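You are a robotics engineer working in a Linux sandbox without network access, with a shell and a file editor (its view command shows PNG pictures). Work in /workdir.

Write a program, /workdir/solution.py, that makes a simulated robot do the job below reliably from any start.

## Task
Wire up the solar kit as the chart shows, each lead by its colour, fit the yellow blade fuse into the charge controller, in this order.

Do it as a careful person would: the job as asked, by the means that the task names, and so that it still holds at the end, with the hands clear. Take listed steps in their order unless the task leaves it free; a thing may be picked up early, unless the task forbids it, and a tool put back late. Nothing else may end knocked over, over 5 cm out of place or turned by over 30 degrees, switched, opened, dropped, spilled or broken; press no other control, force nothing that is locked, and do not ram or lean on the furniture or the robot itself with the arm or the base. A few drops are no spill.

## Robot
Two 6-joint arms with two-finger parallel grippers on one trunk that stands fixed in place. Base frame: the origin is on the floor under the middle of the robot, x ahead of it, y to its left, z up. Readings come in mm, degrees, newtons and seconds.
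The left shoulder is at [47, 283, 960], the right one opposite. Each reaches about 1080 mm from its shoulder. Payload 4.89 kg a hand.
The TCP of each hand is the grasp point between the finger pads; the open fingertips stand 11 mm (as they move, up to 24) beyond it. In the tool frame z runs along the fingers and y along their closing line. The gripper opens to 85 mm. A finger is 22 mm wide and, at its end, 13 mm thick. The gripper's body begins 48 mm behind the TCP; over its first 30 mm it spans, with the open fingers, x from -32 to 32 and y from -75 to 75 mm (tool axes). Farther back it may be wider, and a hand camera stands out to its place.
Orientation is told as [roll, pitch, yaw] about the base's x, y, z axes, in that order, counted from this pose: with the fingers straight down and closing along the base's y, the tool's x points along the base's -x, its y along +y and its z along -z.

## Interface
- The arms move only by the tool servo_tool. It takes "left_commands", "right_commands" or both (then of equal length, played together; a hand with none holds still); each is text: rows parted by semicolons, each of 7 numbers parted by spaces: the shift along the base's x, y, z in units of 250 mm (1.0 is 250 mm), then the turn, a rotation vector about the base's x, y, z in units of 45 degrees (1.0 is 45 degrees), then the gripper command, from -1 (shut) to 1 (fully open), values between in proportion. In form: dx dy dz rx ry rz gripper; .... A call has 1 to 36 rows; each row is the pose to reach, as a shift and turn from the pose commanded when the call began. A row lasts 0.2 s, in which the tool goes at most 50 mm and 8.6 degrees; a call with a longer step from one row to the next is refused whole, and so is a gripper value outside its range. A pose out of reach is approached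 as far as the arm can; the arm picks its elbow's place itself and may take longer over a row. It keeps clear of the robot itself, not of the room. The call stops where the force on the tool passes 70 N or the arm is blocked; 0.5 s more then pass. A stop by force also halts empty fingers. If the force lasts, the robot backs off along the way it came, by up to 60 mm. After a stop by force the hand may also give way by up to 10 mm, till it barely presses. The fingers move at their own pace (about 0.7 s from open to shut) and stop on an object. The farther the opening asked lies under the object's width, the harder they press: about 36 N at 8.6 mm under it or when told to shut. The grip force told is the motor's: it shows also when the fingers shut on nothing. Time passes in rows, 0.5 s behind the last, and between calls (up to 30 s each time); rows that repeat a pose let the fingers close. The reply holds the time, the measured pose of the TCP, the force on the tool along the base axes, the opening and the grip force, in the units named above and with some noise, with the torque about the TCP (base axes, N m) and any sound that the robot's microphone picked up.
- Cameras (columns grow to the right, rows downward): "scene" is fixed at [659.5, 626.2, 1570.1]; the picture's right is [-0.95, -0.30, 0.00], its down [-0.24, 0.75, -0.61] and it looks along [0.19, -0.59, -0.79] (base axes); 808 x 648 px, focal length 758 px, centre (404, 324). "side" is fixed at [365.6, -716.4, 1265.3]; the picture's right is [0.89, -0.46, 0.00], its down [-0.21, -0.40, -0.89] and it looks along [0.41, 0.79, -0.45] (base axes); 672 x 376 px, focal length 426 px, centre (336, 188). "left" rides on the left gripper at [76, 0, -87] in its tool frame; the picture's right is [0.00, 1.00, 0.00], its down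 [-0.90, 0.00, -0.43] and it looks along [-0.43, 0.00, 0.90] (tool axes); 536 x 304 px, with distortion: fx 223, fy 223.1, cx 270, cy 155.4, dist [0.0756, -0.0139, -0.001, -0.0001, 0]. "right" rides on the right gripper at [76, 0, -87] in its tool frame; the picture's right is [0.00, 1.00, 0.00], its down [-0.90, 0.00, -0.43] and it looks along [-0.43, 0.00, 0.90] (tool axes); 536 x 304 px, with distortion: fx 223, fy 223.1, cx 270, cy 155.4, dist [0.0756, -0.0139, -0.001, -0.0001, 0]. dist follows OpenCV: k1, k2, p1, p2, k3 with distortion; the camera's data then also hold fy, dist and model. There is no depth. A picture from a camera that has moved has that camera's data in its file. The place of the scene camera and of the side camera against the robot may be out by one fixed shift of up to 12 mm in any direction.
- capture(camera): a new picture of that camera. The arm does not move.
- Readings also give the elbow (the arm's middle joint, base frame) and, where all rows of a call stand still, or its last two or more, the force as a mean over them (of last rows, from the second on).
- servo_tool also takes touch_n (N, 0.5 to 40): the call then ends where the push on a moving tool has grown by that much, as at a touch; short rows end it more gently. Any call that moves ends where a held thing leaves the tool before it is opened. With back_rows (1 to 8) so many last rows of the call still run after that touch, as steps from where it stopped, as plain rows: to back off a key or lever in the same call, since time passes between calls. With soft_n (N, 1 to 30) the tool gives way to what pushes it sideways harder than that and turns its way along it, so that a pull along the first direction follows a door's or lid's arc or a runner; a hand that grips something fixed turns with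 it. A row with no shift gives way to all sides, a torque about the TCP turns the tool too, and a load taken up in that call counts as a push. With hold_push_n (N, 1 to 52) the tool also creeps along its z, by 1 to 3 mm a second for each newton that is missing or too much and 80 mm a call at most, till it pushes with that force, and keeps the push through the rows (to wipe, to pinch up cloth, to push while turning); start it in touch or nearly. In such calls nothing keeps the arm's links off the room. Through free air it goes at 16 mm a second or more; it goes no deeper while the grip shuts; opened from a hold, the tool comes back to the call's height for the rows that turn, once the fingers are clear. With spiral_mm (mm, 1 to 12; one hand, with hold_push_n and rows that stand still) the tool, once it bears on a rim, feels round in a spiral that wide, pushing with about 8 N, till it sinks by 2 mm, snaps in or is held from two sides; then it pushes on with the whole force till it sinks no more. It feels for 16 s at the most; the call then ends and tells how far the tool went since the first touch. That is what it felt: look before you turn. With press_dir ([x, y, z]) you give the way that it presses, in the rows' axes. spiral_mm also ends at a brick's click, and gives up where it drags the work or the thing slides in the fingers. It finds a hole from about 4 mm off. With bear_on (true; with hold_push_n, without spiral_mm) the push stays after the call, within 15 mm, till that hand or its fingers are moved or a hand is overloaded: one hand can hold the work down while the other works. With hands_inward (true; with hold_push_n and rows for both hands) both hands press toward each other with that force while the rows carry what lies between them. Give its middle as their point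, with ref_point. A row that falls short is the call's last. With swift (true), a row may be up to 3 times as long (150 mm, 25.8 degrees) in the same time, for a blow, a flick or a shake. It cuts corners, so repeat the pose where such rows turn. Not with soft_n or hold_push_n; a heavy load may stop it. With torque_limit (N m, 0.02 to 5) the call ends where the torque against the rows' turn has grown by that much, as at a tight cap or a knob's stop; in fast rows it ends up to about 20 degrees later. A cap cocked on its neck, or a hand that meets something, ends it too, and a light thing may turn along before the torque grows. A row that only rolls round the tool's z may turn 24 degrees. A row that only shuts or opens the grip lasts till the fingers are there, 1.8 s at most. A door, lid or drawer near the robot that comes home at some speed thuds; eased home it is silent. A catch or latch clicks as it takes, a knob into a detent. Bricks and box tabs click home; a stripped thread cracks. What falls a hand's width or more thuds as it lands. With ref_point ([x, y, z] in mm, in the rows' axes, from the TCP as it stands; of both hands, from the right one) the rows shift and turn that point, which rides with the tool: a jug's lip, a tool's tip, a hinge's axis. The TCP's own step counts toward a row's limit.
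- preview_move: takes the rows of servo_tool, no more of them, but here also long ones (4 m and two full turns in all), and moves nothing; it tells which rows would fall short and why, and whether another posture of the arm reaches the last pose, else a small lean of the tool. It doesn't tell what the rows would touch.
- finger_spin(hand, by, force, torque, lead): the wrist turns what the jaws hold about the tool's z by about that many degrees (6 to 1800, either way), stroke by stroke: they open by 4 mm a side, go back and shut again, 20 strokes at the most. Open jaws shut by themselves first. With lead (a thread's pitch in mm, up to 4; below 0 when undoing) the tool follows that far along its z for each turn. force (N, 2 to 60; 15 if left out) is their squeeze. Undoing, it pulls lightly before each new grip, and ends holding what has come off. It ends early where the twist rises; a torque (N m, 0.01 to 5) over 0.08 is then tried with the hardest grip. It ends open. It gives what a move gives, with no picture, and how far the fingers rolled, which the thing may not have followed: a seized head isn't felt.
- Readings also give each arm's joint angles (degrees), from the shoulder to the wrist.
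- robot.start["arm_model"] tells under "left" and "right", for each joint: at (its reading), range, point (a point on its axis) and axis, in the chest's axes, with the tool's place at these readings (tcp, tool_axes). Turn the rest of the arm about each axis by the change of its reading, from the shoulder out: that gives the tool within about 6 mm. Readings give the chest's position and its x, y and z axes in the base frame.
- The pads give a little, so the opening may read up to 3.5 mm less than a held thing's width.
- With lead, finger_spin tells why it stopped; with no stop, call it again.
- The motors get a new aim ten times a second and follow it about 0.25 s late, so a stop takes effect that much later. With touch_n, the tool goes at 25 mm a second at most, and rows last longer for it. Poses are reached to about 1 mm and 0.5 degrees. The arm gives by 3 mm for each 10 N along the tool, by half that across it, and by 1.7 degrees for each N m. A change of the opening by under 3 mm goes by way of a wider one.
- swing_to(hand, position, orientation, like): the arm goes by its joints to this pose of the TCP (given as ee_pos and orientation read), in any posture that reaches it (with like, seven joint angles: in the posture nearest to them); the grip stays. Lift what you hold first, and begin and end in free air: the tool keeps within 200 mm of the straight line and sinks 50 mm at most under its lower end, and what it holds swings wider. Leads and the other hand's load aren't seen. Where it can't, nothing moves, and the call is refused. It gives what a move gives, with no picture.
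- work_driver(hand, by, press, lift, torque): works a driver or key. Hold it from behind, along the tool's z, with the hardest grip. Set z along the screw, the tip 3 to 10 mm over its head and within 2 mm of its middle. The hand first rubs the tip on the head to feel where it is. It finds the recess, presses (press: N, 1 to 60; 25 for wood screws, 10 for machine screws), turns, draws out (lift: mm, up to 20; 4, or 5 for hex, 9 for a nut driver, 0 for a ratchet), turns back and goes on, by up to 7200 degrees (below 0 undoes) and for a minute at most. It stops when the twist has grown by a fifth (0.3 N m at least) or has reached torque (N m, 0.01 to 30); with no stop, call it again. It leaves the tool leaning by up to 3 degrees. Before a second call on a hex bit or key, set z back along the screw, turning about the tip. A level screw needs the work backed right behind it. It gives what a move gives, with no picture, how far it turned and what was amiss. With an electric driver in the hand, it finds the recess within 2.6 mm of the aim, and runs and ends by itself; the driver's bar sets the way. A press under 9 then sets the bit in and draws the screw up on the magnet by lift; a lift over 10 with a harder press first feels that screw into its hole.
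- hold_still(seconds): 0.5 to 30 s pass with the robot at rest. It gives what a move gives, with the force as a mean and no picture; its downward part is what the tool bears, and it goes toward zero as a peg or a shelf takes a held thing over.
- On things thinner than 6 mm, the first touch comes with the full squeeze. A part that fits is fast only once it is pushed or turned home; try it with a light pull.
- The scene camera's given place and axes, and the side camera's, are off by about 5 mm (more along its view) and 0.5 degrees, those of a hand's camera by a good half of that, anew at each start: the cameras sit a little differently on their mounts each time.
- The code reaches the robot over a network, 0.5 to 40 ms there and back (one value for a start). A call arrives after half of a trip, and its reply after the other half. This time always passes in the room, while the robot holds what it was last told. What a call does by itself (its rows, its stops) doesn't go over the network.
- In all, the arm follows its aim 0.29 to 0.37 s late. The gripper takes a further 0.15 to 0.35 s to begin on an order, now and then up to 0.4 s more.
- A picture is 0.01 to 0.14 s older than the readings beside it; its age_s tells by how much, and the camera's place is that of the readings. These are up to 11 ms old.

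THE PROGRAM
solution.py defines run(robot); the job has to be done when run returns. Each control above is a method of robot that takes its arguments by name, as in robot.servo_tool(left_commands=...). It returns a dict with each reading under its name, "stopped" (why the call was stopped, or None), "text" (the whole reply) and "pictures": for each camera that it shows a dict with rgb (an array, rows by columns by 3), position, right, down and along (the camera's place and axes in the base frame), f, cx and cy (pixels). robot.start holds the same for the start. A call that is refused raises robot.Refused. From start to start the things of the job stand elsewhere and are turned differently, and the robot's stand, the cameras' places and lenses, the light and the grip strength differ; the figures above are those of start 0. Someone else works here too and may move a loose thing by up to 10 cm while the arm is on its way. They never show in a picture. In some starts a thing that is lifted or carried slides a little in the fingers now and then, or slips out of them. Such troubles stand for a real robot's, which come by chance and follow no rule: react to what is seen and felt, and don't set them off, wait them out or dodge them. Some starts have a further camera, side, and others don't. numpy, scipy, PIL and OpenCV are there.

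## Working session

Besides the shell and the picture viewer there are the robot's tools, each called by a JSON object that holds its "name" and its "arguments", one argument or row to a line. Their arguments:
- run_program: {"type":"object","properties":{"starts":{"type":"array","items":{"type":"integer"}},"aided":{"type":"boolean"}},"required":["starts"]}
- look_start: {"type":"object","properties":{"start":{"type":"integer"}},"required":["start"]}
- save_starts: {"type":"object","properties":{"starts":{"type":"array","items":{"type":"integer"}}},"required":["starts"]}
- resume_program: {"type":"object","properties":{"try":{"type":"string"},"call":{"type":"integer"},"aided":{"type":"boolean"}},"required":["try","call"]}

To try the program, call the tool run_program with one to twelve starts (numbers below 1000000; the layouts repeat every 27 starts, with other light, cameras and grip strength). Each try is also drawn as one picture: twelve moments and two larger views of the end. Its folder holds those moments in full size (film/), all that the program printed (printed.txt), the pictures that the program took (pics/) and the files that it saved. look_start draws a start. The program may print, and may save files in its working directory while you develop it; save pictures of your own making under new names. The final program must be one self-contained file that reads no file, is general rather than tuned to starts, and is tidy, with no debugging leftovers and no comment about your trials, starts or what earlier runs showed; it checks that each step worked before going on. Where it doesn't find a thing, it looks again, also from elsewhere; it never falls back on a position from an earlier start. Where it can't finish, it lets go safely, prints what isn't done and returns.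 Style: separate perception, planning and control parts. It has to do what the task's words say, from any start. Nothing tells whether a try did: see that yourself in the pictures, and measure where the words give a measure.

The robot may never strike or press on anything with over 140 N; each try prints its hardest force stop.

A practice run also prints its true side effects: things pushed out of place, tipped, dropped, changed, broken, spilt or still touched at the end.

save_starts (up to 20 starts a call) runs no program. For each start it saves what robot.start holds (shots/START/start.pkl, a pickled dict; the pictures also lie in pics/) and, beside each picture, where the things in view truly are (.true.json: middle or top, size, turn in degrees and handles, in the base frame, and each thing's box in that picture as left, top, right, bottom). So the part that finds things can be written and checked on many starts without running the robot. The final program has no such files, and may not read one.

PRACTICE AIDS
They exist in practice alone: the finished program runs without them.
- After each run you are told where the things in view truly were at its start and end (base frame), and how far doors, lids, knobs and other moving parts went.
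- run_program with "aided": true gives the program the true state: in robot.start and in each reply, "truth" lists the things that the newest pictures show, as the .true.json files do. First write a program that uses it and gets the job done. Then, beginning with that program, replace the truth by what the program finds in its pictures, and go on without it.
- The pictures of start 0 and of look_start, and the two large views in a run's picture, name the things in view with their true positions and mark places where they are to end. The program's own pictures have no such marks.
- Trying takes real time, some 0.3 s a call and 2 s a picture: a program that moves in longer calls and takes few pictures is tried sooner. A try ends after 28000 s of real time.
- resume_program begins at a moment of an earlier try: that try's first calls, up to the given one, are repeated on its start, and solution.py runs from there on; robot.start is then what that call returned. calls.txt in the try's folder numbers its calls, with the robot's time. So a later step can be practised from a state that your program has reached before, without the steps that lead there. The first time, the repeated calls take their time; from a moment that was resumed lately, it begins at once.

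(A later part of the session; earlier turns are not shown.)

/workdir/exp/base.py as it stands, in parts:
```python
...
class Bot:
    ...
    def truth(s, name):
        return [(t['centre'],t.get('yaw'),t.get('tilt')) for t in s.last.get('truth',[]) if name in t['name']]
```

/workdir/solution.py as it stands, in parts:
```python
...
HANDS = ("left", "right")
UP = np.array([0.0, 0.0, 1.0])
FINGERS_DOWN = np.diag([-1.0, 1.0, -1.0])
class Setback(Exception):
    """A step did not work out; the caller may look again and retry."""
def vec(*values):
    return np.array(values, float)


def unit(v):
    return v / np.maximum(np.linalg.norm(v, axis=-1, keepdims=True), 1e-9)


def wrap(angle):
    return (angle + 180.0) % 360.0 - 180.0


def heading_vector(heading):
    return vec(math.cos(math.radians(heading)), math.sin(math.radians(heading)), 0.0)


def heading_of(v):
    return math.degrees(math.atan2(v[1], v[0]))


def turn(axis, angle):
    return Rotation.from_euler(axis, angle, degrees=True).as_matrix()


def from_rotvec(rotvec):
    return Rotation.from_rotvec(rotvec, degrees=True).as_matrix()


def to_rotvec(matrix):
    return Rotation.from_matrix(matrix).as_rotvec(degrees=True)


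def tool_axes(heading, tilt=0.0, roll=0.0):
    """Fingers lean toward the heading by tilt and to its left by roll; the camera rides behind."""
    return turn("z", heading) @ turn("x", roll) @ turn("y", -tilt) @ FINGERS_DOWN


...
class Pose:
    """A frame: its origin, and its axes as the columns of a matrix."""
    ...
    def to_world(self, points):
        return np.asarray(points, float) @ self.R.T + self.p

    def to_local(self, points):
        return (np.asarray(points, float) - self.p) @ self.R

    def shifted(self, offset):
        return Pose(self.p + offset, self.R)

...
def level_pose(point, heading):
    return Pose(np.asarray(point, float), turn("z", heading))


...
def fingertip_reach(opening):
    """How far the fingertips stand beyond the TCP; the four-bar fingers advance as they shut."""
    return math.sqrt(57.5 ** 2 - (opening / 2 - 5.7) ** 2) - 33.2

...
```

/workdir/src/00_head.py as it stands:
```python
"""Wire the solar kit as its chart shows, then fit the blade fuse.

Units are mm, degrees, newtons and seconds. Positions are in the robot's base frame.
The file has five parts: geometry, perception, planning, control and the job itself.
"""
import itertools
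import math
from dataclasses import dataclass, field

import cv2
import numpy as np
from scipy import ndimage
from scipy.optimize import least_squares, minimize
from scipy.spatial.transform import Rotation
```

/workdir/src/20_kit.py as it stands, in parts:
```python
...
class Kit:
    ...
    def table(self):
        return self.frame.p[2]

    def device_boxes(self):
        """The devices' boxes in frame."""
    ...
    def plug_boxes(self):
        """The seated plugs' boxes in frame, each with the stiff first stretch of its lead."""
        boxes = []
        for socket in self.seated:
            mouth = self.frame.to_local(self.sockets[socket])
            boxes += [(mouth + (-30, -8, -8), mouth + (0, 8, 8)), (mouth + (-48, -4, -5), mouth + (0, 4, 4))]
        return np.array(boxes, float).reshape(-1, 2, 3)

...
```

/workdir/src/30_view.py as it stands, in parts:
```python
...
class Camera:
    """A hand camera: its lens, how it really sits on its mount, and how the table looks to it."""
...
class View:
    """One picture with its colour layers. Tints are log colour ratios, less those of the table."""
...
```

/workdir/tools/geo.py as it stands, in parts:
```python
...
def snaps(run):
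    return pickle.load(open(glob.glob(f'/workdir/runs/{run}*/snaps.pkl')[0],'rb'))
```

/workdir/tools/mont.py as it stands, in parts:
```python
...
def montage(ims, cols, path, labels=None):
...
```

```bash
cd /workdir; cat exp/base.py exp/motion.py exp/e2.py tools/geo.py tools/mont.py tools/off.py tmp/t1.py; cat solution.py | tail -40; ls runs
```

```text
import math, pickle, time
import numpy as np, cv2
from scipy.spatial.transform import Rotation as Rot

DOWN = np.diag([-1.0, 1.0, -1.0])
def rot(axis, deg): return Rot.from_euler(axis, deg, degrees=True).as_matrix()
def tool_R(yaw, tilt=0.0, roll=0.0):
    """fingers lean toward heading yaw by tilt; camera behind"""
    return rot('z', yaw) @ rot('x', roll) @ rot('y', -tilt) @ DOWN
def rpy_R(o): return Rot.from_euler('xyz', o, degrees=True).as_matrix() @ DOWN
def R_rpy(R): return Rot.from_matrix(R @ DOWN.T).as_euler('xyz', degrees=True)
def txt(rows): return '; '.join(' '.join('%.5f' % v for v in row) for row in rows)
class Bot:
    def __init__(s, robot):
        s.r = robot; s.last = robot.start; s.grip = {h: (1.0 if robot.start[h+'_opening']>80 else (-1 if robot.start[h+'_grasp_force']>5 else robot.start[h+'_opening']/42.5-1)) for h in ('left','right')}; s.n = 0; s.log=[]
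        s.cmd={h:s.pose(h) for h in ('left','right')}
    def pose(s, h): return np.array(s.last[h+'_ee_pos'], float), rpy_R(s.last[h+'_orientation'])
    def note(s, r):
        s.last = r; return r
    def move(s, h, p=None, R=None, width=None, step=30.0, turn=8.0, hold=2, **kw):
        p0, R0 = s.cmd[h]
        p = p0 if p is None else np.array(p, float); R = R0 if R is None else R
        if width is not None: s.grip[h] = float(np.clip(width/42.5-1, -1, 1))
        rv = Rot.from_matrix(R @ R0.T).as_rotvec(degrees=True)
        n = max(1, math.ceil(np.linalg.norm(p-p0)/step), math.ceil(np.linalg.norm(rv)/turn))
        done = 0
        while done < n:
            m = min(n-done, 36-hold)
            rows = [np.r_[(p-p0)*k/n/250, rv*k/n/45, s.grip[h]] for k in range(1, m+1)]
            rows += [rows[-1]]*hold
            r = s.note(s.r.servo_tool(**{h+'_commands': txt(rows)}, **kw))
            done += m
            if r['stopped']: print('STOP', r['stopped']); break
        s.cmd[h] = s.pose(h) if (r['stopped'] or 'hold_push_n' in kw) else (p,R)
        return r
    def shift(s, h, d, **kw): return s.move(h, s.cmd[h][0]+np.array(d,float), **kw)
    def snap(s, cam, name=''):
        r = s.r.capture(camera=cam)
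        pic = dict(r['pictures'][cam]); pic['name']=name; pic['cam']=cam; pic['truth']=r.get('truth')
        pic['state']={k:v for k,v in s.last.items() if k not in ('pictures','text','arm_model','truth')}
        s.log.append(pic); pickle.dump(s.log, open('snaps.pkl','wb'))
        return pic
    def show(s, h, tag=''):
        l=s.last
        extra={k:v for k,v in l.items() if not k.startswith(('left_','right_','chest')) and k not in ('pictures','text','arm_model','truth','stopped','clock') and 'joints allow' not in k}
        print(tag, l['clock'], h, l[h+'_ee_pos'], 'err', (np.array(l[h+'_ee_pos'])-s.cmd[h][0]).round(1), l[h+'_orientation'], 'F', l[h+'_ft_force'], 'M', l[h+'_moment'], 'open', l[h+'_opening'], l[h+'_grasp_force'], 'stop', l['stopped'], extra)
    def truth(s, name):
        return [(t['centre'],t.get('yaw'),t.get('tilt')) for t in s.last.get('truth',[]) if name in t['name']]
def lean_and_spin(R):
    """Split a tool orientation into a lean from the vertical (rotation vector) and a spin about it."""
    axis = np.cross(-UP, R[:, 2])
    lean = unit(axis) * math.degrees(math.acos(np.clip(-R[2, 2], -1, 1)))
    return lean, heading_of((from_rotvec(-lean) @ R @ FINGERS_DOWN)[:, 0])

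def blend(a, b, n):
    (l0, s0), (l1, s1) = lean_and_spin(a.R), lean_and_spin(b.R)
    out=[]
    for k in range(1,n+1):
        t=(1-math.cos(math.pi*k/n))/2
        out.append(Pose(a.p+(b.p-a.p)*t, from_rotvec(l0+(l1-l0)*t) @ tool_axes(s0+wrap(s1-s0)*t)))
    return out

import pickle, time
class Bot:
    def __init__(s, robot):
        s.r=robot; s.last=robot.start; s.log=[]
        s.cmd={h:s.pose(h) for h in HANDS}; s.grip={h:1.0 for h in HANDS}
    def pose(s,h): return Pose(vec(*s.last[h+'_ee_pos']), turn('xyz',s.last[h+'_orientation'])@FINGERS_DOWN)
    def move(s, hold=2, **goals):
        n=2
        for h,g in goals.items():
            n=max(n,math.ceil(1.6*np.linalg.norm(g.p-s.cmd[h].p)/48),math.ceil(1.7*np.linalg.norm(to_rotvec(g.R@s.cmd[h].R.T))/8.4))
        args={}
        for h,g in goals.items():
            P=blend(s.cmd[h],g,n); P+=[P[-1]]*hold
            args[h+'_commands']=';'.join(' '.join('%.5f'%v for v in np.r_[(q.p-s.cmd[h].p)/250,to_rotvec(q.R@s.cmd[h].R.T)/45,s.grip[h]]) for q in P)
            s.cmd[h]=g
        s.last=s.r.servo_tool(**args)
        if s.last['stopped']: print('STOP',s.last['stopped'])
        for h,g in goals.items(): print(h,s.last['clock'],(s.pose(h).p-g.p).round(1))
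    def snap(s, cam, name=''):
        r = s.r.capture(camera=cam)
        pic = dict(r['pictures'][cam]); pic['name']=name; pic['cam']=cam; pic['truth']=r.get('truth')
        pic['state']={k:v for k,v in s.last.items() if k not in ('pictures','text','arm_model','truth')}
        s.log.append(pic)
def aim(target, dist, yaw, tilt, roll=0):
    R=tool_axes(yaw,tilt,roll)
    cam=np.array(target,float)-R@unit(vec(-0.28,0,0.96))*dist
    return Pose(cam-R@np.array([76,0,-87.]),R)
def run(robot):
    t0=time.time()
    b=Bot(robot)
    y0=[t for t in robot.start['truth'] if t['name']=='charge controller'][0]['centre'][1]
    b.move(left=aim([880,220,760],420,0,25),right=aim([880,-220,760],420,0,25)); b.snap('left','over'); b.snap('right','over')
    b.move(left=aim([700,y0+220,740],300,0,-8),right=aim([700,y0-220,740],300,0,-8)); b.snap('left','table'); b.snap('right','table')
    b.move(left=aim([880,y0+300,776],200,0,35),right=aim([880,y0-300,776],200,0,35)); b.snap('left','dev'); b.snap('right','dev')
    h,o=('left','right') if y0>=0 else ('right','left')
    sg=1 if h=='left' else -1
    b.move(**{h:aim([880,y0,776],190,0,38),o:aim([700,y0-sg*450,740],350,0,0)}); b.snap(h,'ctl')
    b.move(**{h:aim([930,y0,800],220,0,45)}); b.snap(h,'chart')
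    b.move(**{h:aim([790,y0,740],280,0,3)}); b.snap(h,'mid')
    pickle.dump(b.log,open('snaps.pkl','wb'))
    print('real',t0,time.time())
def aim(target, dist, yaw, tilt, roll=0):
    R=tool_R(yaw,tilt,roll)
    cam=np.array(target,float)-R@np.array([-0.43,0,0.903])*dist
    return cam-R@np.array([76,0,-87.]),R
def run(robot):
    b = Bot(robot); t0=time.time()
    y0 = 50
    b.move('right', [450,-450,1100], tool_R(0,0))
    h='left'
    for k,(d,yaw,tilt,roll) in enumerate([(260,0,10,0),(200,0,35,0),(220,-35,30,0),(220,35,30,0),(200,0,20,20),(200,0,20,-20),(170,0,40,0)]):
        b.move(h,*aim([882,y0,785],d,yaw,tilt,roll)); b.show(h,'cal'); b.snap(h,'cal%d'%k)
    b.snap('scene','s0'); b.snap('side','s1')
    print('real',time.time()-t0)
    b.move(h,[760,50,880],tool_R(0,0),width=0); b.snap(h,'shut')
    b.move(h,[760,50,775]); b.shift(h,[0,0,-20],touch_n=3,step=2); b.show(h,'table')
    b.shift(h,[0,0,0]); b.show(h,'rest')
    b.shift(h,[0,0,60])
    R=tool_R(-100,25)
    G=np.array([811,190,740+1.5])   # low corner
    tcp=G-R@np.array([11,0,23.5])-rot('z',-100)@np.array([6,0,0])
    b.move(h,tcp+[0,0,70],R,width=28); b.show(h,'pre'); b.snap(h,'pre')
    b.move(h,tcp,R); b.show(h,'down'); b.snap(h,'down')
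    b.move(h,width=0,hold=4); b.show(h,'shut'); b.snap(h,'grip'); print(b.truth('blue barrel'))
    b.shift(h,[0,0,80]); b.show(h,'lift'); b.snap(h,'lift'); print(b.truth('blue barrel'))
    R2=tool_R(0,25); off=R.T@(np.array([811,190,747])-tcp)
    S=np.array([882,y0-25,775.])
    b.move(h,S-[24+25,0,-50]-R2@off,R2); b.show(h,'carry')
    b.move(h,S-[24+10,0,0]-R2@off,R2); b.show(h,'front'); b.snap(h,'front'); b.snap('scene','front'); print(b.truth('blue barrel'))
    b.shift(h,[25,0,0],touch_n=3,step=2); b.show(h,'touch'); b.snap(h,'touch'); print(b.truth('blue barrel'))
    r=b.move(h,hold=5,hold_push_n=20,spiral_mm=5,press_dir=[1,0,0]); b.show(h,'spiral'); b.snap(h,'spiral'); print(b.truth('blue barrel'))
    for i in range(3):
        b.shift(h,[-0.7,0,0],hold=3); b.show(h,'pull')
    b.move(h,width=28,hold=3); b.shift(h,[-20,0,50]); b.snap(h,'left'); b.snap('scene','end'); print(b.truth('blue barrel'))
    print('real',time.time()-t0)
import numpy as np, cv2, pickle, glob, json
def project(p, P):
    d=np.asarray(P,float)-p['position']
    z=d@p['along']; x=d@p['right']/z; y=d@p['down']/z
    if 'dist' in p:
        k1,k2,p1,p2,k3=p['dist']; r2=x*x+y*y; g=1+k1*r2+k2*r2**2+k3*r2**3
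        x,y=x*g+2*p1*x*y+p2*(r2+2*x*x), y*g+p1*(r2+2*y*y)+2*p2*x*y
        bad=(r2>2.5)|(z<=0)
    else: bad=z<=0
    uv=np.stack([p['cx']+p['f']*x, p['cy']+p.get('fy',p['f'])*y],-1)
    uv[bad]=-1000
    return uv
def rectify(p, o, ex, ey, w, h, s, grid=10, off=0.0):
    a=(np.arange(int(w*s))+0.0)/s-w/2; b=(np.arange(int(h*s))+0.0)/s-h/2
    P=np.array(o,float)+a[None,:,None]*np.array(ex,float)+b[:,None,None]*np.array(ey,float)
    uv=(project(p,P)+off).astype('f4')
    im=cv2.remap(p['rgb'],uv[...,0],uv[...,1],cv2.INTER_CUBIC)
    if grid:
        for k in range(-50,51):
            x=int(round((w/2+k*grid)*s)); y=int(round((h/2+k*grid)*s))
            c=(255,0,255) if k==0 else (0,255,255)
            if 0<=x<im.shape[1]: im[::4,x]=c
            if 0<=y<im.shape[0]: im[y,::4]=c
    return im
def snaps(run):
    return pickle.load(open(glob.glob(f'/workdir/runs/{run}*/snaps.pkl')[0],'rb'))
import sys, cv2, numpy as np
def montage(ims, cols, path, labels=None):
    h=max(i.shape[0] for i in ims); w=max(i.shape[1] for i in ims)
    rows=(len(ims)+cols-1)//cols
    out=np.zeros((rows*h,cols*w,3),np.uint8)
    for k,i in enumerate(ims):
        i=np.ascontiguousarray(i).copy()
        if i.ndim==2: i=np.dstack([i]*3)
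        if labels: cv2.putText(i,str(labels[k]),(4,16),cv2.FONT_HERSHEY_SIMPLEX,0.55,(255,0,255),2)
        out[(k//cols)*h:(k//cols)*h+i.shape[0],(k%cols)*w:(k%cols)*w+i.shape[1]]=i
    cv2.imwrite(path,out[:,:,::-1])
"""offline helpers: load the src parts as one namespace"""
import glob, pickle, sys, time
sys.path.insert(0,'/workdir/tools')
from mont import montage
for _f in sorted(glob.glob('/workdir/src/*.py')): exec(compile(open(_f).read(),_f,'exec'))
def mkview(p,cams):
    h=p['cam']; st=p['state']
    if h not in cams: cams[h]=Camera(p)
    v=View(cams[h],p,Pose(vec(*st[h+'_ee_pos']),turn('xyz',st[h+'_orientation'])@FINGERS_DOWN),st[h+'_opening'])
    v.rgb=p['rgb']; v.name=p.get('name'); return v
def draw(v,things=(),s=1.5,im=None):
    im=cv2.resize(v.rgb if im is None else im,None,fx=s,fy=s,interpolation=cv2.INTER_CUBIC)
    for t in things:
        for hull in SHAPES[t.kind]+(BLADES if t.kind=='fuse' else []):
            uv=v.project(t.pose.to_world(hull))
            if uv.min()<-999: continue
            cv2.polylines(im,[cv2.convexHull(((uv+.5)*s-.5).round().astype('i4'))],True,(0,255,0),1)
        u=(v.project(t.pose.p)*s).astype(int); cv2.putText(im,'%s%.2f'%(t.kind[0],t.match),(int(u[0])+10,int(u[1])-12),0,0.4,(0,0,0),1)
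    return im
exec(open('/workdir/tools/off.py').read())
np.set_printoptions(precision=1,suppress=True,linewidth=170)
ims=[]
for f in sorted(glob.glob('runs/005_*/snaps.pkl')):
    L=pickle.load(open(f,'rb')); cams={}
    t0=time.time(); V=[mkview(p,cams) for p in L]; t1=time.time()
    T=list({(t['name'],tuple(t['centre'])):t for p in L for t in p['truth']}.values())
    y0=[t for t in T if t['name']=='charge controller'][0]['centre'][1]
    N=lambda n:[v for v in V if v.name==n]
    H=[find_holder(v) for v in N('over')]
    g=level_pose([h for h in H if h is not None][0]-HOLDER_TOP+vec(0,0,8),0)
    fr=find_controller(N('ctl')[0],g)
    print(f[5:16],y0,H,fr.p,round(fr.heading,1),'t',round((t1-t0)/9,2))
    fr=level_pose([880,y0,740],0); kit=Kit(fr)
    out=[]
    for d in PORTS:
        q=find_device(N('over'),fr,d)
        hs=[(v,find_hole(v,fr,q,(22,5))) for v in N('dev')]
        s=[(v.pose.p+v.ray(px)*(880-v.pose.p[0])/v.ray(px)[0]) for v,px in hs if px is not None]
        out.append((d,round(q[1]-y0),[x[1:]-[y0,0] for x in s])); kit.sockets[d,d]=s[0]
    print('   ',out, find_table_front(N('table'),fr), [(lambda c:c and ''.join(x[0] for x in c.values()))(read_chart(v,fr)) for v in N('chart')+N('over')])
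    t0=time.time(); al=[]
    for v in N('over')+N('table')+N('mid'):
        th=find_things(v,kit,COLOURS+('wood',),fr.to_world((-100,0,0)),(460,1200)); al+=th
        if v.name!='over' and ('t0' in f or 't16' in f or 't21' in f): ims.append(draw(v,th,1.25))
    al=distinct(al,14); r=[]
    for t in al:
        c=[x for x in T if t.kind in x['name'].split()[-1] and (t.kind!='plug' or t.colour in x['name'])]
        e=min(np.linalg.norm(np.subtract(x['centre'],t.pose.p)[:2]) for x in c) if c else -1
        r.append('%s%s %.2f/%.1f e%.0f'%(t.colour[0],t.kind[0],t.match,t.trust,e))
    print('   ',round(time.time()-t0,1),sorted(r))
montage(ims,3,'tmp/a.png')
class Bot:
    def __init__(s, robot):
        s.r=robot; s.last=robot.start; s.log=[]
        s.cmd={h:s.pose(h) for h in HANDS}; s.grip={h:1.0 for h in HANDS}
    def pose(s,h): return Pose(vec(*s.last[h+'_ee_pos']), turn('xyz',s.last[h+'_orientation'])@FINGERS_DOWN)
    def move(s, hold=2, **goals):
        n=2
        for h,g in goals.items():
            n=max(n,math.ceil(1.6*np.linalg.norm(g.p-s.cmd[h].p)/48),math.ceil(1.7*np.linalg.norm(to_rotvec(g.R@s.cmd[h].R.T))/8.4))
        args={}
        for h,g in goals.items():
            P=blend(s.cmd[h],g,n); P+=[P[-1]]*hold
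            args[h+'_commands']=';'.join(' '.join('%.5f'%v for v in np.r_[(q.p-s.cmd[h].p)/250,to_rotvec(q.R@s.cmd[h].R.T)/45,s.grip[h]]) for q in P)
            s.cmd[h]=g
        s.last=s.r.servo_tool(**args)
        if s.last['stopped']: print('STOP',s.last['stopped'])
        for h,g in goals.items(): print(h,s.last['clock'],(s.pose(h).p-g.p).round(1))
    def snap(s, cam, name=''):
        r = s.r.capture(camera=cam)
        pic = dict(r['pictures'][cam]); pic['name']=name; pic['cam']=cam; pic['truth']=r.get('truth')
        pic['state']={k:v for k,v in s.last.items() if k not in ('pictures','text','arm_model','truth')}
        s.log.append(pic)
def aim(target, dist, yaw, tilt, roll=0):
    R=tool_axes(yaw,tilt,roll)
    cam=np.array(target,float)-R@unit(vec(-0.28,0,0.96))*dist
    return Pose(cam-R@np.array([76,0,-87.]),R)
def run(robot):
    t0=time.time()
    b=Bot(robot)
    y0=[t for t in robot.start['truth'] if t['name']=='charge controller'][0]['centre'][1]
    b.move(left=aim([880,220,760],420,0,25),right=aim([880,-220,760],420,0,25)); b.snap('left','over'); b.snap('right','over')
    b.move(left=aim([700,y0+220,740],300,0,-8),right=aim([700,y0-220,740],300,0,-8)); b.snap('left','table'); b.snap('right','table')
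    b.move(left=aim([880,y0+300,776],200,0,35),right=aim([880,y0-300,776],200,0,35)); b.snap('left','dev'); b.snap('right','dev')
    h,o=('left','right') if y0>=0 else ('right','left')
    sg=1 if h=='left' else -1
    b.move(**{h:aim([880,y0,776],190,0,38),o:aim([700,y0-sg*450,740],350,0,0)}); b.snap(h,'ctl')
    b.move(**{h:aim([930,y0,800],220,0,45)}); b.snap(h,'chart')
    b.move(**{h:aim([790,y0,740],280,0,3)}); b.snap(h,'mid')
    pickle.dump(b.log,open('snaps.pkl','wb'))
    print('real',t0,time.time())
003_start1
004_start1
005_start0
005_start12
005_start16
005_start19
005_start2
005_start20
005_start21
005_start25
005_start7
005_start8
```

View /workdir/start0/pics/000_scene.png

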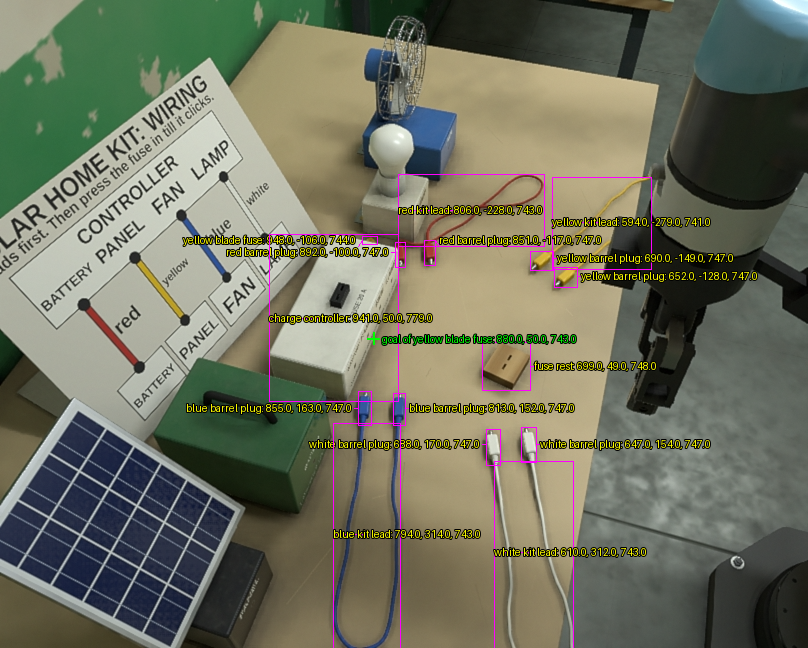

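```bash
cd /workdir; cat > tmp/k.py <<'E'
import pickle,numpy as np
np.set_printoptions(precision=2,suppress=True,linewidth=170)
s=pickle.load(open('shots/0/start.pkl','rb'))
print([k for k in s])
m=s['arm_model']
for h in ('left','right'):
    print(h,{k:v for k,v in m[h].items() if k!='joints'})
    for j in m[h].get('joints',[]): print(j)
print([k for k in m])
import glob
for i in (0,5,13,22,31):
    s=pickle.load(open(f'shots/{i}/start.pkl','rb')); print(s['chest position'],s['left_ee_pos'],s['right_ee_pos'],s['left_orientation'])
E
python3 tmp/k.py; cat > tmp/k2.py <<'E'
exec(open('/workdir/tools/off.py').read())
L=pickle.load(open('runs/004_start1/snaps.pkl','rb'))
S=[p for p in L if p['name'] in ('pre','down','grip','lift','front','spiral') and p['cam']=='left']
montage([p['rgb'] for p in S],2,'tmp/a.png',[p['name'] for p in S])
E
python3 tmp/k2.py
```

```text
['stopped', 'text', 'clock', 'left_ee_pos', 'left_orientation', 'left_ft_force', 'left_moment', 'left_opening', 'left_grasp_force', 'left_joint angles', 'left_elbow', 'right_ee_pos', 'right_orientation', 'right_ft_force', 'right_moment', 'right_opening', 'right_grasp_force', 'right_joint angles', 'right_elbow', 'chest position', 'chest axes', 'pictures', 'arm_model']
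left {'at': [5.23, 5.74, 0.0, 93.79, 99.55, 89.98, 5.22], 'range': [[-170.0, 170.0], [-95.0, 112.0], [0.0, 0.0], [2.0, 164.0], [-66.0, 273.0], [-170.0, 170.0], [-175.0, 175.0]], 'point': [[60.0, 420.0, 0.0], [47.4, 282.6, 0.0], [47.4, 282.6, 0.0], [101.7, 409.2, 422.9], [486.7, 373.9, 358.0], [475.1, 247.5, 358.0], [574.7, 238.3, 258.0]], 'axis': [[0.0, 0.0, -1.0], [0.0911, 0.9958, 0.0], [0.0, 0.0, 0.0], [0.0911, 0.9958, 0.0], [-0.0911, -0.9958, 0.0], [0.9958, -0.0911, 0.0003], [-0.0003, 0.0003, 1.0]], 'slides': [False, False, False, False, False, False, False], 'tcp': [574.7, 238.3, 115.9], 'tool_axes': [[-1.0, 0.0002, -0.0003], [0.0002, 1.0, -0.0003], [0.0003, -0.0003, -1.0]]}
right {'at': [14.05, 4.58, 0.0, 90.68, 95.32, 89.95, 14.09], 'range': [[-170.0, 170.0], [-95.0, 112.0], [0.0, 0.0], [2.0, 164.0], [-66.0, 273.0], [-170.0, 170.0], [-175.0, 175.0]], 'point': [[60.0, -420.0, 0.0], [26.5, -286.1, 0.0], [26.5, -286.1, 0.0], [91.3, -405.0, 423.6], [469.9, -310.2, 387.7], [439.1, -187.0, 387.7], [536.2, -162.6, 287.8]], 'axis': [[0.0, 0.0, 1.0], [-0.2427, 0.9701, 0.0], [0.0, 0.0, 0.0], [-0.2427, 0.9701, 0.0], [0.2427, -0.9701, 0.0], [-0.9701, -0.2427, -0.0011], [0.0008, 0.0012, -1.0]], 'slides': [False, False, False, False, False, False, False], 'tcp': [536.3, -162.5, 145.8], 'tool_axes': [[-1.0, 0.0008, -0.0008], [0.0008, 1.0, 0.0012], [0.0008, 0.0012, -1.0]]}
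['left', 'right']
[0.1, -0.1, 960.0] [574.8, 237.8, 1076.0] [536.1, -162.7, 1105.8] [0.0, 0.0, 0.0]
[-0.0, -0.0, 959.9] [597.4, 272.3, 1095.8] [629.4, -315.1, 1051.5] [0.0, 0.0, 0.0]
[-0.0, 0.1, 960.0] [493.1, 266.5, 1079.8] [550.0, -108.3, 1110.7] [0.0, 0.0, 0.0]
[-0.0, 0.0, 959.8] [530.4, 341.6, 1131.9] [632.9, -155.8, 1075.7] [0.0, 0.0, 0.0]
[0.1, -0.0, 960.2] [544.6, 133.0, 1051.1] [531.3, -281.8, 1054.7] [0.0, 0.0, 0.0]
```

View /workdir/tmp/a.png

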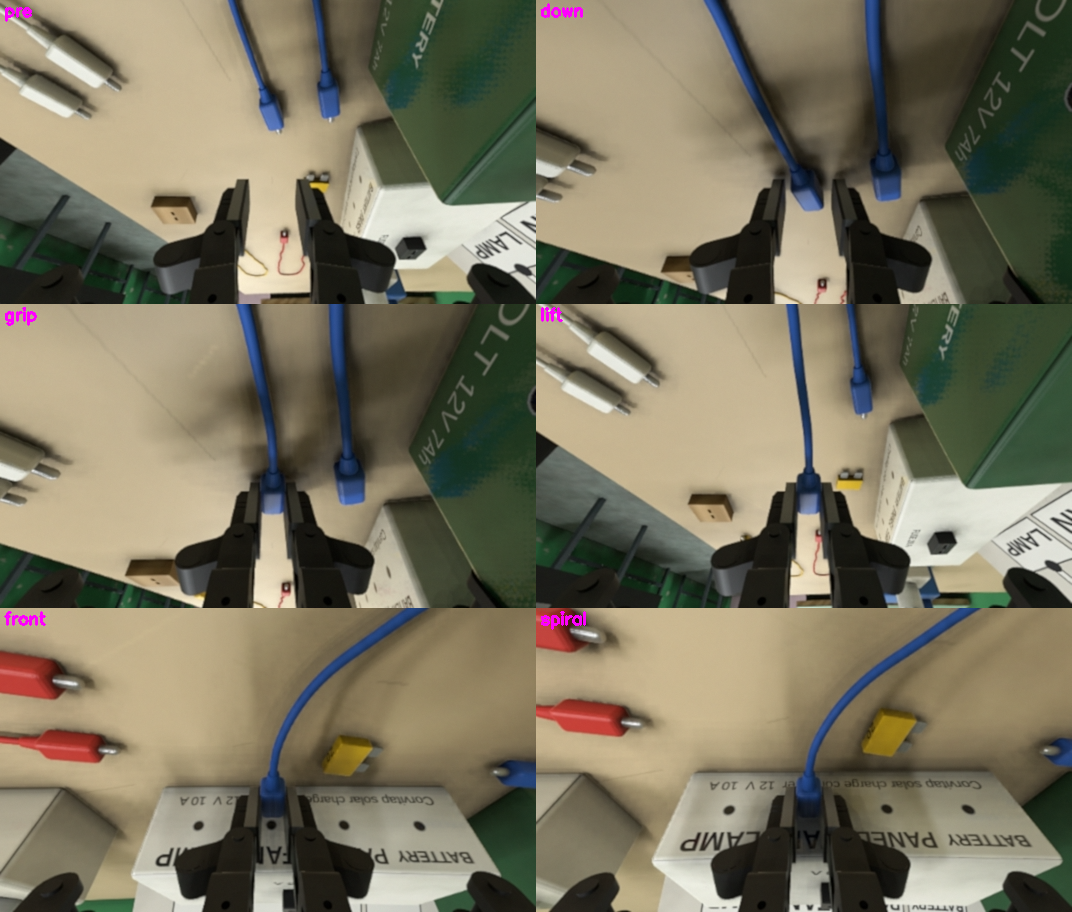

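```bash
cd /workdir
cat > src/40_space.py <<'E'


# ======================================================================================
# Planning
# ======================================================================================

class ArmModel:
    """The reach of one arm with its elbow up, from the robot's own description of its joints."""

    def __init__(self, joints, chest):
        points, axes = np.array(joints["point"], float), np.array(joints["axis"], float)
        wrist = points[5] + axes[5] * ((points[6] - points[5]) @ axes[5])
        self.base = chest.to_world(points[0])
        self.offset = (wrist - points[0]) @ axes[1]
        self.hand = np.linalg.norm(joints["tcp"] - wrist)
        upper, fore, self.link = np.linalg.norm(
            np.cross([points[3] - points[1], points[4] - points[3], wrist - points[4]], axes[1]), axis=1)
        self.longest = upper + fore - 20.0

    def heading(self, pose):
        """The heading of the plane in which the arm folds."""
        out = pose.p - self.hand * pose.R[:, 2] - self.base
        return heading_of(out) - math.degrees(math.asin(self.offset / max(math.hypot(*out[:2]), 200.0)))

    def wrist_balls(self, pose):
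        """Centres of balls that hold the wrist; None if the pose is out of reach."""
        heading = self.heading(pose)
        ahead, side = heading_vector(heading), heading_vector(heading + 90)
        link = unit(np.cross(pose.R[:, 2], side))
        wrist = pose.p - self.hand * pose.R[:, 2]
        joint = wrist - self.link * link
        stretch = math.hypot((joint - self.base) @ ahead, joint[2] - self.base[2])
        if not 300 < stretch < self.longest or link @ pose.R[:, 0] > math.cos(math.radians(14)):
            return None
        return np.array([wrist + 50 * pose.R[:, 2], wrist, joint, joint - self.offset * side])


@functools.lru_cache(maxsize=None)
def hand_points(opening):
    """Points on the hand's surface, in the tool frame."""
    inner, tip = opening / 2, fingertip_reach(opening)
    knuckle = 63 + 0.25 * inner
    points = []
    for back in range(0, 100, 8):
        outer = np.interp(back, (0, 26, 36, 46, 54, 84), (*(inner + vec(13, 13, 18, 30, 34)), knuckle))
        half = 11 if back < 30 else 14
        for side in (-1, 1):
            points += [(x, side * y, tip - back) for x in (-half, 0, half) for y in ((inner + outer) / 2, outer)]
            points += [(x, side * inner, tip - back) for x in ((-11, 11) if back < 38 else (-20, 20))]
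    for angle in np.radians(np.arange(0, 360, 24)):
        points += [(radius * math.cos(angle), 40 * math.sin(angle), z)
                   for radius, z in ((32, -48), (32, -70), (39, -88), (39, -115), (41, -142))]
    for low, high in (((45, -16, -116), (98, 16, -80)), ((-58, -21, -118), (-35, 21, -79))):
        points += list(itertools.product(*np.linspace(low, high, 3).T))
    return np.array(points, float)


def gap_to_boxes(points, boxes):
    """The least distance from any of the points to any of the boxes."""
    outside = np.maximum(np.maximum(boxes[:, :1] - points, points - boxes[:, 1:]), 0)
    return math.sqrt((outside ** 2).sum(axis=2).min(initial=1e8))


def lean_and_spin(axes):
    """Split a tool orientation into its lean from the vertical (a rotation vector) and a spin about it."""
    lean = unit(np.cross(-UP, axes[:, 2])) * math.degrees(math.acos(np.clip(-axes[2, 2], -1, 1)))
    return lean, heading_of((from_rotvec(-lean) @ axes @ FINGERS_DOWN)[:, 0])


class Space:
    """Where the hands may go: within their reach and clear of the table and the kit."""

    TRAVEL_HEIGHT = 50.0     # over the table: above the loose things and the leads
    TRAVEL_GAP = 10.0

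    def __init__(self, start):
        chest = Pose(vec(*start["chest position"]), np.array(start["chest axes"], float).T)
        self.arms = {hand: ArmModel(start["arm_model"][hand], chest) for hand in HANDS}
        self.frame = level_pose(BENCH_HEIGHT * UP, 0.0)
        self.boxes = np.zeros((0, 2, 3))

    def update(self, kit):
        self.frame, self.boxes = kit.frame, np.concatenate([kit.device_boxes(), kit.plug_boxes()])

    def gap(self, hand, pose, opening, floor=0.0, load=()):
        """The hand's distance from the kit; -1 if out of reach or lower than floor over the table."""
        balls = self.arms[hand].wrist_balls(pose)
        if balls is None:
            return -1.0
        points = self.frame.to_local(pose.to_world(np.vstack([hand_points(round(opening)), *load])))
        if points[:, 2].min() < floor:
            return -1.0
        near = (self.boxes[:, 0] < points.max(axis=0) + 60) & (self.boxes[:, 1] > points.min(axis=0) - 60)
        return min(gap_to_boxes(points, self.boxes[near.all(axis=1)]),
                   gap_to_boxes(self.frame.to_local(balls), self.boxes) - 62.0)

    def path(self, hand, waypoints, step=10.0):
        """Closely spaced poses through the waypoints; the wrist spins the way that its joint allows."""
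        def coordinates(pose):
            (lean, spin), ahead = lean_and_spin(pose.R), self.arms[hand].heading(pose)
            return np.r_[pose.p, lean, ahead + wrap(spin - ahead)]

        poses = [waypoints[0]]
        for a, b in itertools.pairwise(map(coordinates, waypoints)):
            count = math.ceil(max(np.linalg.norm((b - a)[:3]), 4 * np.linalg.norm((b - a)[3:]), 1e-3) / step)
            poses += [Pose(c[:3], from_rotvec(c[3:6]) @ tool_axes(c[6])) for c in np.linspace(a, b, count + 1)[1:]]
        return poses

    def clear(self, hand, waypoints, opening, margin, floor=0.0, load=()):
        return all(self.gap(hand, pose, opening, floor, load) >= margin
                   for pose in self.path(hand, waypoints, 15.0)[::-1])

    def route(self, hand, start, goal, opening, load=()):
        """Waypoints from start to goal, as straight as the kit allows; None if there is no way."""
        margin = min(self.TRAVEL_GAP, *(0.6 * self.gap(hand, end, opening, -9, load) for end in (start, goal)))
        heights = [pose.to_world(hand_points(round(opening)))[:, 2].min() - self.frame.p[2] for pose in (start, goal)]
        floor = min(self.TRAVEL_HEIGHT, min(heights) - 3)

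        def aside(pose, back, up):
            inward = unit((self.arms[hand].base - pose.p) * vec(1, 1, 0))
            return pose.shifted(back * unit(inward - self.frame.R[:, 0]) + up * UP)

        detours = sorted(itertools.product((0, 40, 90, 170), (0, 30, 80, 160)), key=sum)
        tries = [[]] + [[aside(start, *way), aside(goal, *way)] for way in detours[1:]]
        tries += [[aside(start, 0, up), aside(start, back, up), aside(goal, back, up), aside(goal, 0, up)]
                  for back in (90, 170) for up in (0, 60, 120)]
        for vias in tries:
            if self.clear(hand, [start, *vias, goal], opening, margin, floor, load):
                return [*vias, goal]
        return None

    def viewpoint(self, hand, target, distance, heading=0.0, tilt=0.0, roll=0.0, opening=85.0):
        """A pose that shows the target clear of the fingers, as near the wish as can be; else None."""
        for more_tilt, farther in sorted(itertools.product((0, 8, 16, 26), (0, 30, 70, 120)),
                                         key=lambda change: 5 * change[0] + change[1]):
            axes = tool_axes(heading, tilt + more_tilt, roll)
            pose = Pose(target - axes @ (CLEAR_SIGHT * (distance + farther) + CAMERA_IN_TOOL), axes)
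            if self.gap(hand, pose, opening, self.TRAVEL_HEIGHT) > 1.5 * self.TRAVEL_GAP:
                return pose
        return None

    def parking(self, hand):
        base = self.arms[hand].base
        return Pose(base + vec(470.0, math.copysign(130.0, base[1]), 120.0), FINGERS_DOWN)
E
cat > src/50_arms.py <<'E'


# ======================================================================================
# Control
# ======================================================================================

class Arms:
    """Moves the hands and keeps their latest readings and the poses last commanded."""

    MOST_ROWS = 36
    ROW_TURN = 8.0

    def __init__(self, robot, space):
        self.robot, self.space, self.reading = robot, space, robot.start
        self.aim = {hand: self.pose(hand) for hand in HANDS}
        self.width = {hand: 0.0 if self.reading[hand + "_grasp_force"] > 5 else self.opening(hand) for hand in HANDS}
        self.cameras = {}

    def pose(self, hand):
        return Pose(vec(*self.reading[hand + "_ee_pos"]),
                    turn("xyz", self.reading[hand + "_orientation"]) @ FINGERS_DOWN)

    def opening(self, hand):
        return float(np.clip(self.reading[hand + "_opening"], 0.0, 85.0))

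    def force(self, hand):
        return vec(*self.reading[hand + "_ft_force"])

    def heard(self, *sounds):
        return any(sound in str(self.reading.get("heard", "")) for sound in sounds)

    def _call(self, rows, **options):
        """One servo call; rows holds a list of poses for each hand that moves. Returns why it stopped."""
        commands = {}
        for hand, poses in rows.items():
            aim, grip = self.aim[hand], np.clip(self.width[hand] / 42.5 - 1, -1, 1)
            numbers = [np.r_[(pose.p - aim.p) / 250, to_rotvec(pose.R @ aim.R.T) / 45, grip] for pose in poses]
            commands[hand + "_commands"] = "; ".join(" ".join(f"{n:.5f}" for n in row) for row in numbers)
        try:
            self.reading = self.robot.servo_tool(**commands, **options)
        except self.robot.Refused as refusal:
            raise Setback(f"a move was refused: {refusal}") from refusal
        for hand, poses in rows.items():
            strayed = np.linalg.norm(self.pose(hand).p - poses[-1].p) > 25
            gave_way = self.reading["stopped"] or "hold_push_n" in options
            self.aim[hand] = self.pose(hand) if gave_way or strayed else poses[-1]
        return self.reading["stopped"]

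    def _rows(self, hand, waypoints, pace):
        """Poses one row apart along the waypoints, with a gentle start and end; pace is mm a row."""
        poses = self.space.path(hand, [self.aim[hand], *waypoints], pace / 12)
        efforts = [max(np.linalg.norm(b.p - a.p) / pace, np.linalg.norm(to_rotvec(b.R @ a.R.T)) / self.ROW_TURN)
                   for a, b in itertools.pairwise(poses)]
        done = np.cumsum([0.0] + efforts)
        for count in itertools.count(1):
            steps = np.minimum(0.3 * np.minimum(np.arange(1, count + 1), np.arange(count, 0, -1)), 0.9)
            if steps.sum() >= done[-1]:
                marks = np.cumsum(steps)[:-1] * done[-1] / steps.sum()
                return [poses[index] for index in np.searchsorted(done, marks)] + [poses[-1]]

    def follow(self, routes, pace=48.0, rest=2, **options):
        """Take each hand along its waypoints, then rest for some rows. Returns why it stopped early."""
        rows = {hand: self._rows(hand, waypoints, pace) for hand, waypoints in routes.items()}
        count = max(map(len, rows.values())) + rest
        rows = {hand: poses + poses[-1:] * (count - len(poses)) for hand, poses in rows.items()}
        for first in range(0, count, self.MOST_ROWS):
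            stopped = self._call({hand: poses[first:first + self.MOST_ROWS] for hand, poses in rows.items()}, **options)
            if stopped:
                return stopped
        return None

    def move(self, hand, *waypoints, **options):
        stopped = self.follow({hand: waypoints}, **options)
        if stopped:
            raise Setback(f"the {hand} hand was stopped: {stopped}")

    def travel(self, goals, load=(), **options):
        """Take each hand to its goal by a route that keeps clear of the kit."""
        routes = {hand: self.space.route(hand, self.aim[hand], goal, max(self.opening(hand), self.width[hand]), load)
                  for hand, goal in goals.items()}
        if None in routes.values():
            raise Setback("there is no clear way for the hand")
        stopped = self.follow(routes, **options)
        if stopped:
            raise Setback(f"a hand was stopped on its way: {stopped}")

    def settle(self, hand, goal):
        """Wait till the hand has come to rest, and take out what error is left."""
        self.move(hand, goal, pace=20.0, rest=3)
        self.aim[hand] = self.pose(hand)
        if np.linalg.norm(self.aim[hand].p - goal.p) > 0.5:
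            self.move(hand, goal, pace=20.0)

    def probe(self, hand, goal, touch, pace=4.0):
        """Go slowly toward the goal. True if the hand touched something on the way."""
        return bool(self.follow({hand: [goal]}, pace=pace, rest=1, touch_n=touch))

    def press(self, hand, direction, force, rows=5, **options):
        self._call({hand: [self.aim[hand]] * rows}, hold_push_n=force, press_dir=list(map(float, direction)), **options)

    def hold(self, hand, rows=3):
        self._call({hand: [self.aim[hand]] * rows})

    def grip(self, hand, width):
        self.width[hand] = width
        self.hold(hand)

    def look(self, hand):
        picture = self.robot.capture(camera=hand)["pictures"][hand]
        if hand not in self.cameras:
            self.cameras[hand] = Camera(picture)
        return View(self.cameras[hand], picture, self.pose(hand), self.opening(hand))
E
sed -i 's/^import itertools/import functools\nimport itertools/' src/00_head.py
cat > tools/dev.py <<'E'


# ---- development hooks (never part of the final file) ----
import pickle, time, traceback
np.set_printoptions(precision=1, suppress=True, linewidth=200)
class Spy:
    def __init__(s, robot):
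        s.r = robot; s.start = robot.start; s.Refused = robot.Refused; s.last = robot.start; s.snaps = []; s.n = 0
        s.f = open('trace.txt', 'w'); s.truth = {}; s.see(robot.start)
    def see(s, r):
        got = {}
        for t in r.get('truth') or []: got.setdefault(t['name'], []).append(t)
        s.truth.update(got)
    def where(s):
        return '>'.join(f.name for f in traceback.extract_stack()[:-2] if f.filename == __file__ and not f.name.startswith(('_', '<')) and f.name not in ('run', 'follow', 'look'))[-70:]
    def log(s, *a): print(*a, file=s.f, flush=True)
    def servo_tool(s, **kw):
        s.n += 1; r = s.last = s.r.servo_tool(**kw); s.see(r)
        ex = {k: v for k, v in r.items() if not k.startswith(('left_', 'right_', 'chest')) and k not in ('pictures', 'text', 'arm_model', 'truth', 'clock') and 'joints allow' not in k and v}
        for h in HANDS:
            if h + '_commands' in kw:
                s.log('#%d t%.1f' % (s.n, r['clock']), s.where(), h[0].upper(), r[h + '_ee_pos'], [round(v) for v in r[h + '_orientation']], 'F', r[h + '_ft_force'], 'o', r[h + '_opening'], 'g%.0f' % r[h + '_grasp_force'], ex or '')
        return r
    def capture(s, camera):
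        s.n += 1; r = s.r.capture(camera=camera); s.see(r)
        pic = dict(r['pictures'][camera]); pic.update(name=s.where(), cam=camera, truth=r.get('truth'), n=s.n)
        pic['state'] = {k: v for k, v in s.last.items() if k not in ('pictures', 'text', 'arm_model', 'truth')}
        if JOB and getattr(JOB[0], 'kit', None) is not None: pic['kit'] = (JOB[0].kit.frame.p, JOB[0].kit.frame.R, dict(JOB[0].kit.sockets), dict(JOB[0].kit.seated), JOB[0].kit.table_front)
        if JOB and camera in JOB[0].arms.cameras: c = JOB[0].arms.cameras[camera]; pic['mount'] = (c.mount.p, c.mount.R); pic['tint'] = c.table_tint
        s.snaps.append(pic); s.log('#%d pic %d' % (s.n, len(s.snaps) - 1), camera, pic['name'])
        return r
    def save(s): pickle.dump(s.snaps, open('snaps.pkl', 'wb'))
JOB = []; SPY = []
def trace(*a): SPY[0].log('   ', *a)
_run = run
def run(robot):
    SPY[:] = [Spy(robot)]; t0 = time.time()
    try: _run(SPY[0])
    except Exception: print(traceback.format_exc()[-1200:])
    finally: SPY[0].save(); print('real %.0f s, sim %.0f s, %d pics' % (time.time() - t0, SPY[0].last['clock'], len(SPY[0].snaps)))
E
cat > tools/build.py <<'E'
"""build.py [final | dev | exp/file.py]"""
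import glob, sys, re
mode = sys.argv[1] if len(sys.argv) > 1 else 'dev'
text = ''.join(open(f).read() for f in sorted(glob.glob('/workdir/src/*.py')))
if mode == 'final':
    text = ''.join(l for l in text.splitlines(True) if '#DEV' not in l)
else:
    if mode != 'dev': text += '\n\n' + open(mode).read()
    text += open('/workdir/tools/dev.py').read()
compile(text, 'solution.py', 'exec')
open('/workdir/solution.py', 'w').write(text)
print(len(text.splitlines()), 'lines')
E
cat > exp/e5.py <<'E'
def run(robot):
    space=Space(robot.start); a=Arms(robot,space)
    T=lambda n:[np.array(t['centre'],float) for t in robot.truth.get(n,[])]
    def yaw(n): return [(t['centre'],t.get('yaw'),t.get('tilt')) for t in robot.truth.get(n,[])]
    y0=T('charge controller')[0][1]
    kit=Kit(level_pose([880,y0,740],0))
    for d,o in zip(PORTS,(214,385,-377,-221)): kit.sockets[d,d]=vec(880,y0+o,776)
    space.update(kit)
    def tipat(p,R): return Pose(p-R@vec(11 if R[2,0]<-0.01 else 0,0,24.3),R)
    a.width={h:0 for h in HANDS}
    a.travel({h:space.parking(h) for h in HANDS})
    # A: push the rest
    r=T('fuse rest')[0]; R=tool_axes(0,0); h='left'
    a.travel({h:tipat(r+[0,65,70],R)}); a.look(h); print('rest',yaw('fuse rest'))
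    a.move(h,tipat(r+[0,55,-2],R)); print(a.probe(h,tipat(r+[0,20,-2],R),4),a.force(h)); a.move(h,a.aim[h].shifted(vec(0,10,80))); a.look(h); print('rest',yaw('fuse rest'))
    # C: drag the blue plug
    p=max(T('blue barrel plug'),key=lambda p:p[0]); R=tool_axes(0,20)
    a.travel({h:tipat(p+[0,0,60],R)}); a.look(h); print('blue',yaw('blue barrel plug'))
    a.move(h,tipat(p+[0,0,18],R)); print(a.probe(h,tipat(p+[0,0,0],R),2,pace=2),a.force(h),a.pose(h).p)
    print(a.follow({h:[a.aim[h].shifted(vec(-25,0,0))]},pace=5,hold_push_n=3,press_dir=[0,0,-1]),a.force(h),a.pose(h).p); a.look(h)
    a.move(h,a.aim[h].shifted(vec(0,0,60))); a.look(h); print('blue',yaw('blue barrel plug'))
    # holder views
    for hd,tl,d in ((0,22,150),(-35,25,150),(0,45,150)):
        g=space.viewpoint(h,vec(930,y0,818),d,hd,tl,opening=0); a.travel({h:g},rest=4); a.look(h)
    a.travel({h:space.parking(h)})
    # B: drag the fuse
    h='right'; p=T('yellow blade fuse')[0]; R=tool_axes(0,25); print('fuse',yaw('yellow blade fuse'))
    R=tool_axes(90,0,-20)
    print([round(space.gap(h,tipat(p+[0,0,z],R),0),1) for z in (5,30,60,100)],[round(space.gap(h,tipat(p+[0,0,z],tool_axes(0,20)),0),1) for z in (5,30,60,100)])
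    def tip2(p): return Pose(p-R@vec(0,13*np.sign(-R[2,1]),24.3),R)
    a.travel({h:tip2(p+[0,0,110])},rest=4); a.look(h)
    a.move(h,tip2(p+[0,0,18])); a.look(h); print(a.probe(h,tip2(p+[0,0,-2]),2,pace=2),a.force(h),a.pose(h).p)
    print(a.follow({h:[a.aim[h].shifted(vec(-30,0,0))]},pace=5,hold_push_n=3,press_dir=[0,0,-1]),a.force(h),a.pose(h).p); a.look(h)
    a.move(h,a.aim[h].shifted(vec(0,0,100))); a.look(h); print('fuse',yaw('yellow blade fuse'))
E
python3 tools/build.py exp/e5.py
cat > tmp/k3.py <<'E'
exec(open('/workdir/tools/off.py').read())
s=pickle.load(open('shots/0/start.pkl','rb')); sp=Space(s)
a=sp.arms['left']; print(vars(a), vars(sp.arms['right']))
y0=50
kit=Kit(level_pose([880,y0,740],0))
for d,o in zip(PORTS,(214,385,-377,-221)): kit.sockets[d,d]=vec(880,y0+o,776)
sp.update(kit)
print(len(hand_points(28)))
p=vec(948,-106,744)
for R in (tool_axes(90,0,-20),tool_axes(-90,0,20),tool_axes(-90,-8,20),tool_axes(90,8,-20),tool_axes(0,20)):
    t=time.time(); print([round(sp.gap('right',Pose(p+[0,0,z]-R@vec(0,0,24),R),0),1) for z in (10,30,60,100)],time.time()-t)
print(sp.gap('left',sp.parking('left'),85))
E
python3 tmp/k3.py; python3 --version
```

```text
1052 lines
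{'base': array([ 60.268, 419.876, 960.   ]), 'offset': np.float64(-133.95989), 'hand': np.float64(242.13001589175545), 'link': np.float64(99.94525034930244), 'longest': np.float64(797.0246174097225)} {'base': array([  59.932, -420.124,  960.   ]), 'offset': np.float64(134.02573), 'hand': np.float64(242.01018497023068), 'link': np.float64(100.0300504687143), 'longest': np.float64(796.8976100438449)}
337
[-15.9, -1.3, 0.0, 1.0] 0.002416849136352539
[-15.9, -1.3, 0.0, 1.7] 0.0015399456024169922
[-31.8, -13.1, 0.0, 0.0] 0.0016682147979736328
[-31.8, -13.1, 0.0, 0.0] 0.0016427040100097656
[-15.9, -1.3, 0.0, 0.0] 0.0014650821685791016
469.61808736646196
Python 3.13.15
```

```bash
cd /workdir; python3 - <<'E'
import re
p='src/40_space.py'; s=open(p).read()
s=s.replace("""        return np.array([wrist + 50 * pose.R[:, 2], wrist, joint, joint - self.offset * side])
""","""        return np.vstack([wrist + np.outer((-25, 15, 50, 85), pose.R[:, 2]), wrist - np.outer((50, 115), link),
                          joint - np.outer((0.4, 0.8, 1.2), self.offset * side)])
""").replace("- 62.0)","- WRIST_RADIUS)").replace('''class ArmModel:''','''WRIST_RADIUS = 45.0


class ArmModel:''')
open(p,'w').write(s)
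E
cat >> tmp/k3.py <<'E'
print()
for hand in HANDS:
  res=[]
  for hd in (-90,-60,-30,0,30,60,90):
    for tl in (-20,-10,0,10,20,30):
        for ro in (-30,-20,-10,0,10,20,30):
            R=tool_axes(hd,tl,ro); res.append((round(min(sp.gap(hand,Pose(p+[0,0,z]-R@vec(0,0,24),R),0) for z in (12,40,70,110)),1),hd,tl,ro))
  print(hand,sorted(res)[::-1][:8])
E
python3 tmp/k3.py | tail -8
```

```text
[-11.9, -8.2, 0.0, 1.7] 0.0020165443420410156
[-37.1, -28.5, 0.0, 0.0] 0.0019345283508300781
[-37.1, -28.5, 0.0, 0.0] 0.001810312271118164
[-11.9, -8.2, 0.0, 0.0] 0.0016219615936279297
465.14085280709713

left [(2.4, -60, 30, 30), (0.0, 90, -20, -30), (0.0, 30, 30, -30), (0.0, 30, 20, -30), (0.0, 0, 30, -20), (0.0, 0, 30, -30), (0.0, -60, 30, 20), (0.0, -90, 30, 30)]
right [(2.4, -60, 30, 30), (0.2, 60, 10, -30), (0.0, 90, -10, -20), (0.0, 90, -10, -30), (0.0, 90, -20, -30), (0.0, 60, 30, -30), (0.0, 60, 20, -30), (0.0, 60, 0, -20)]
```

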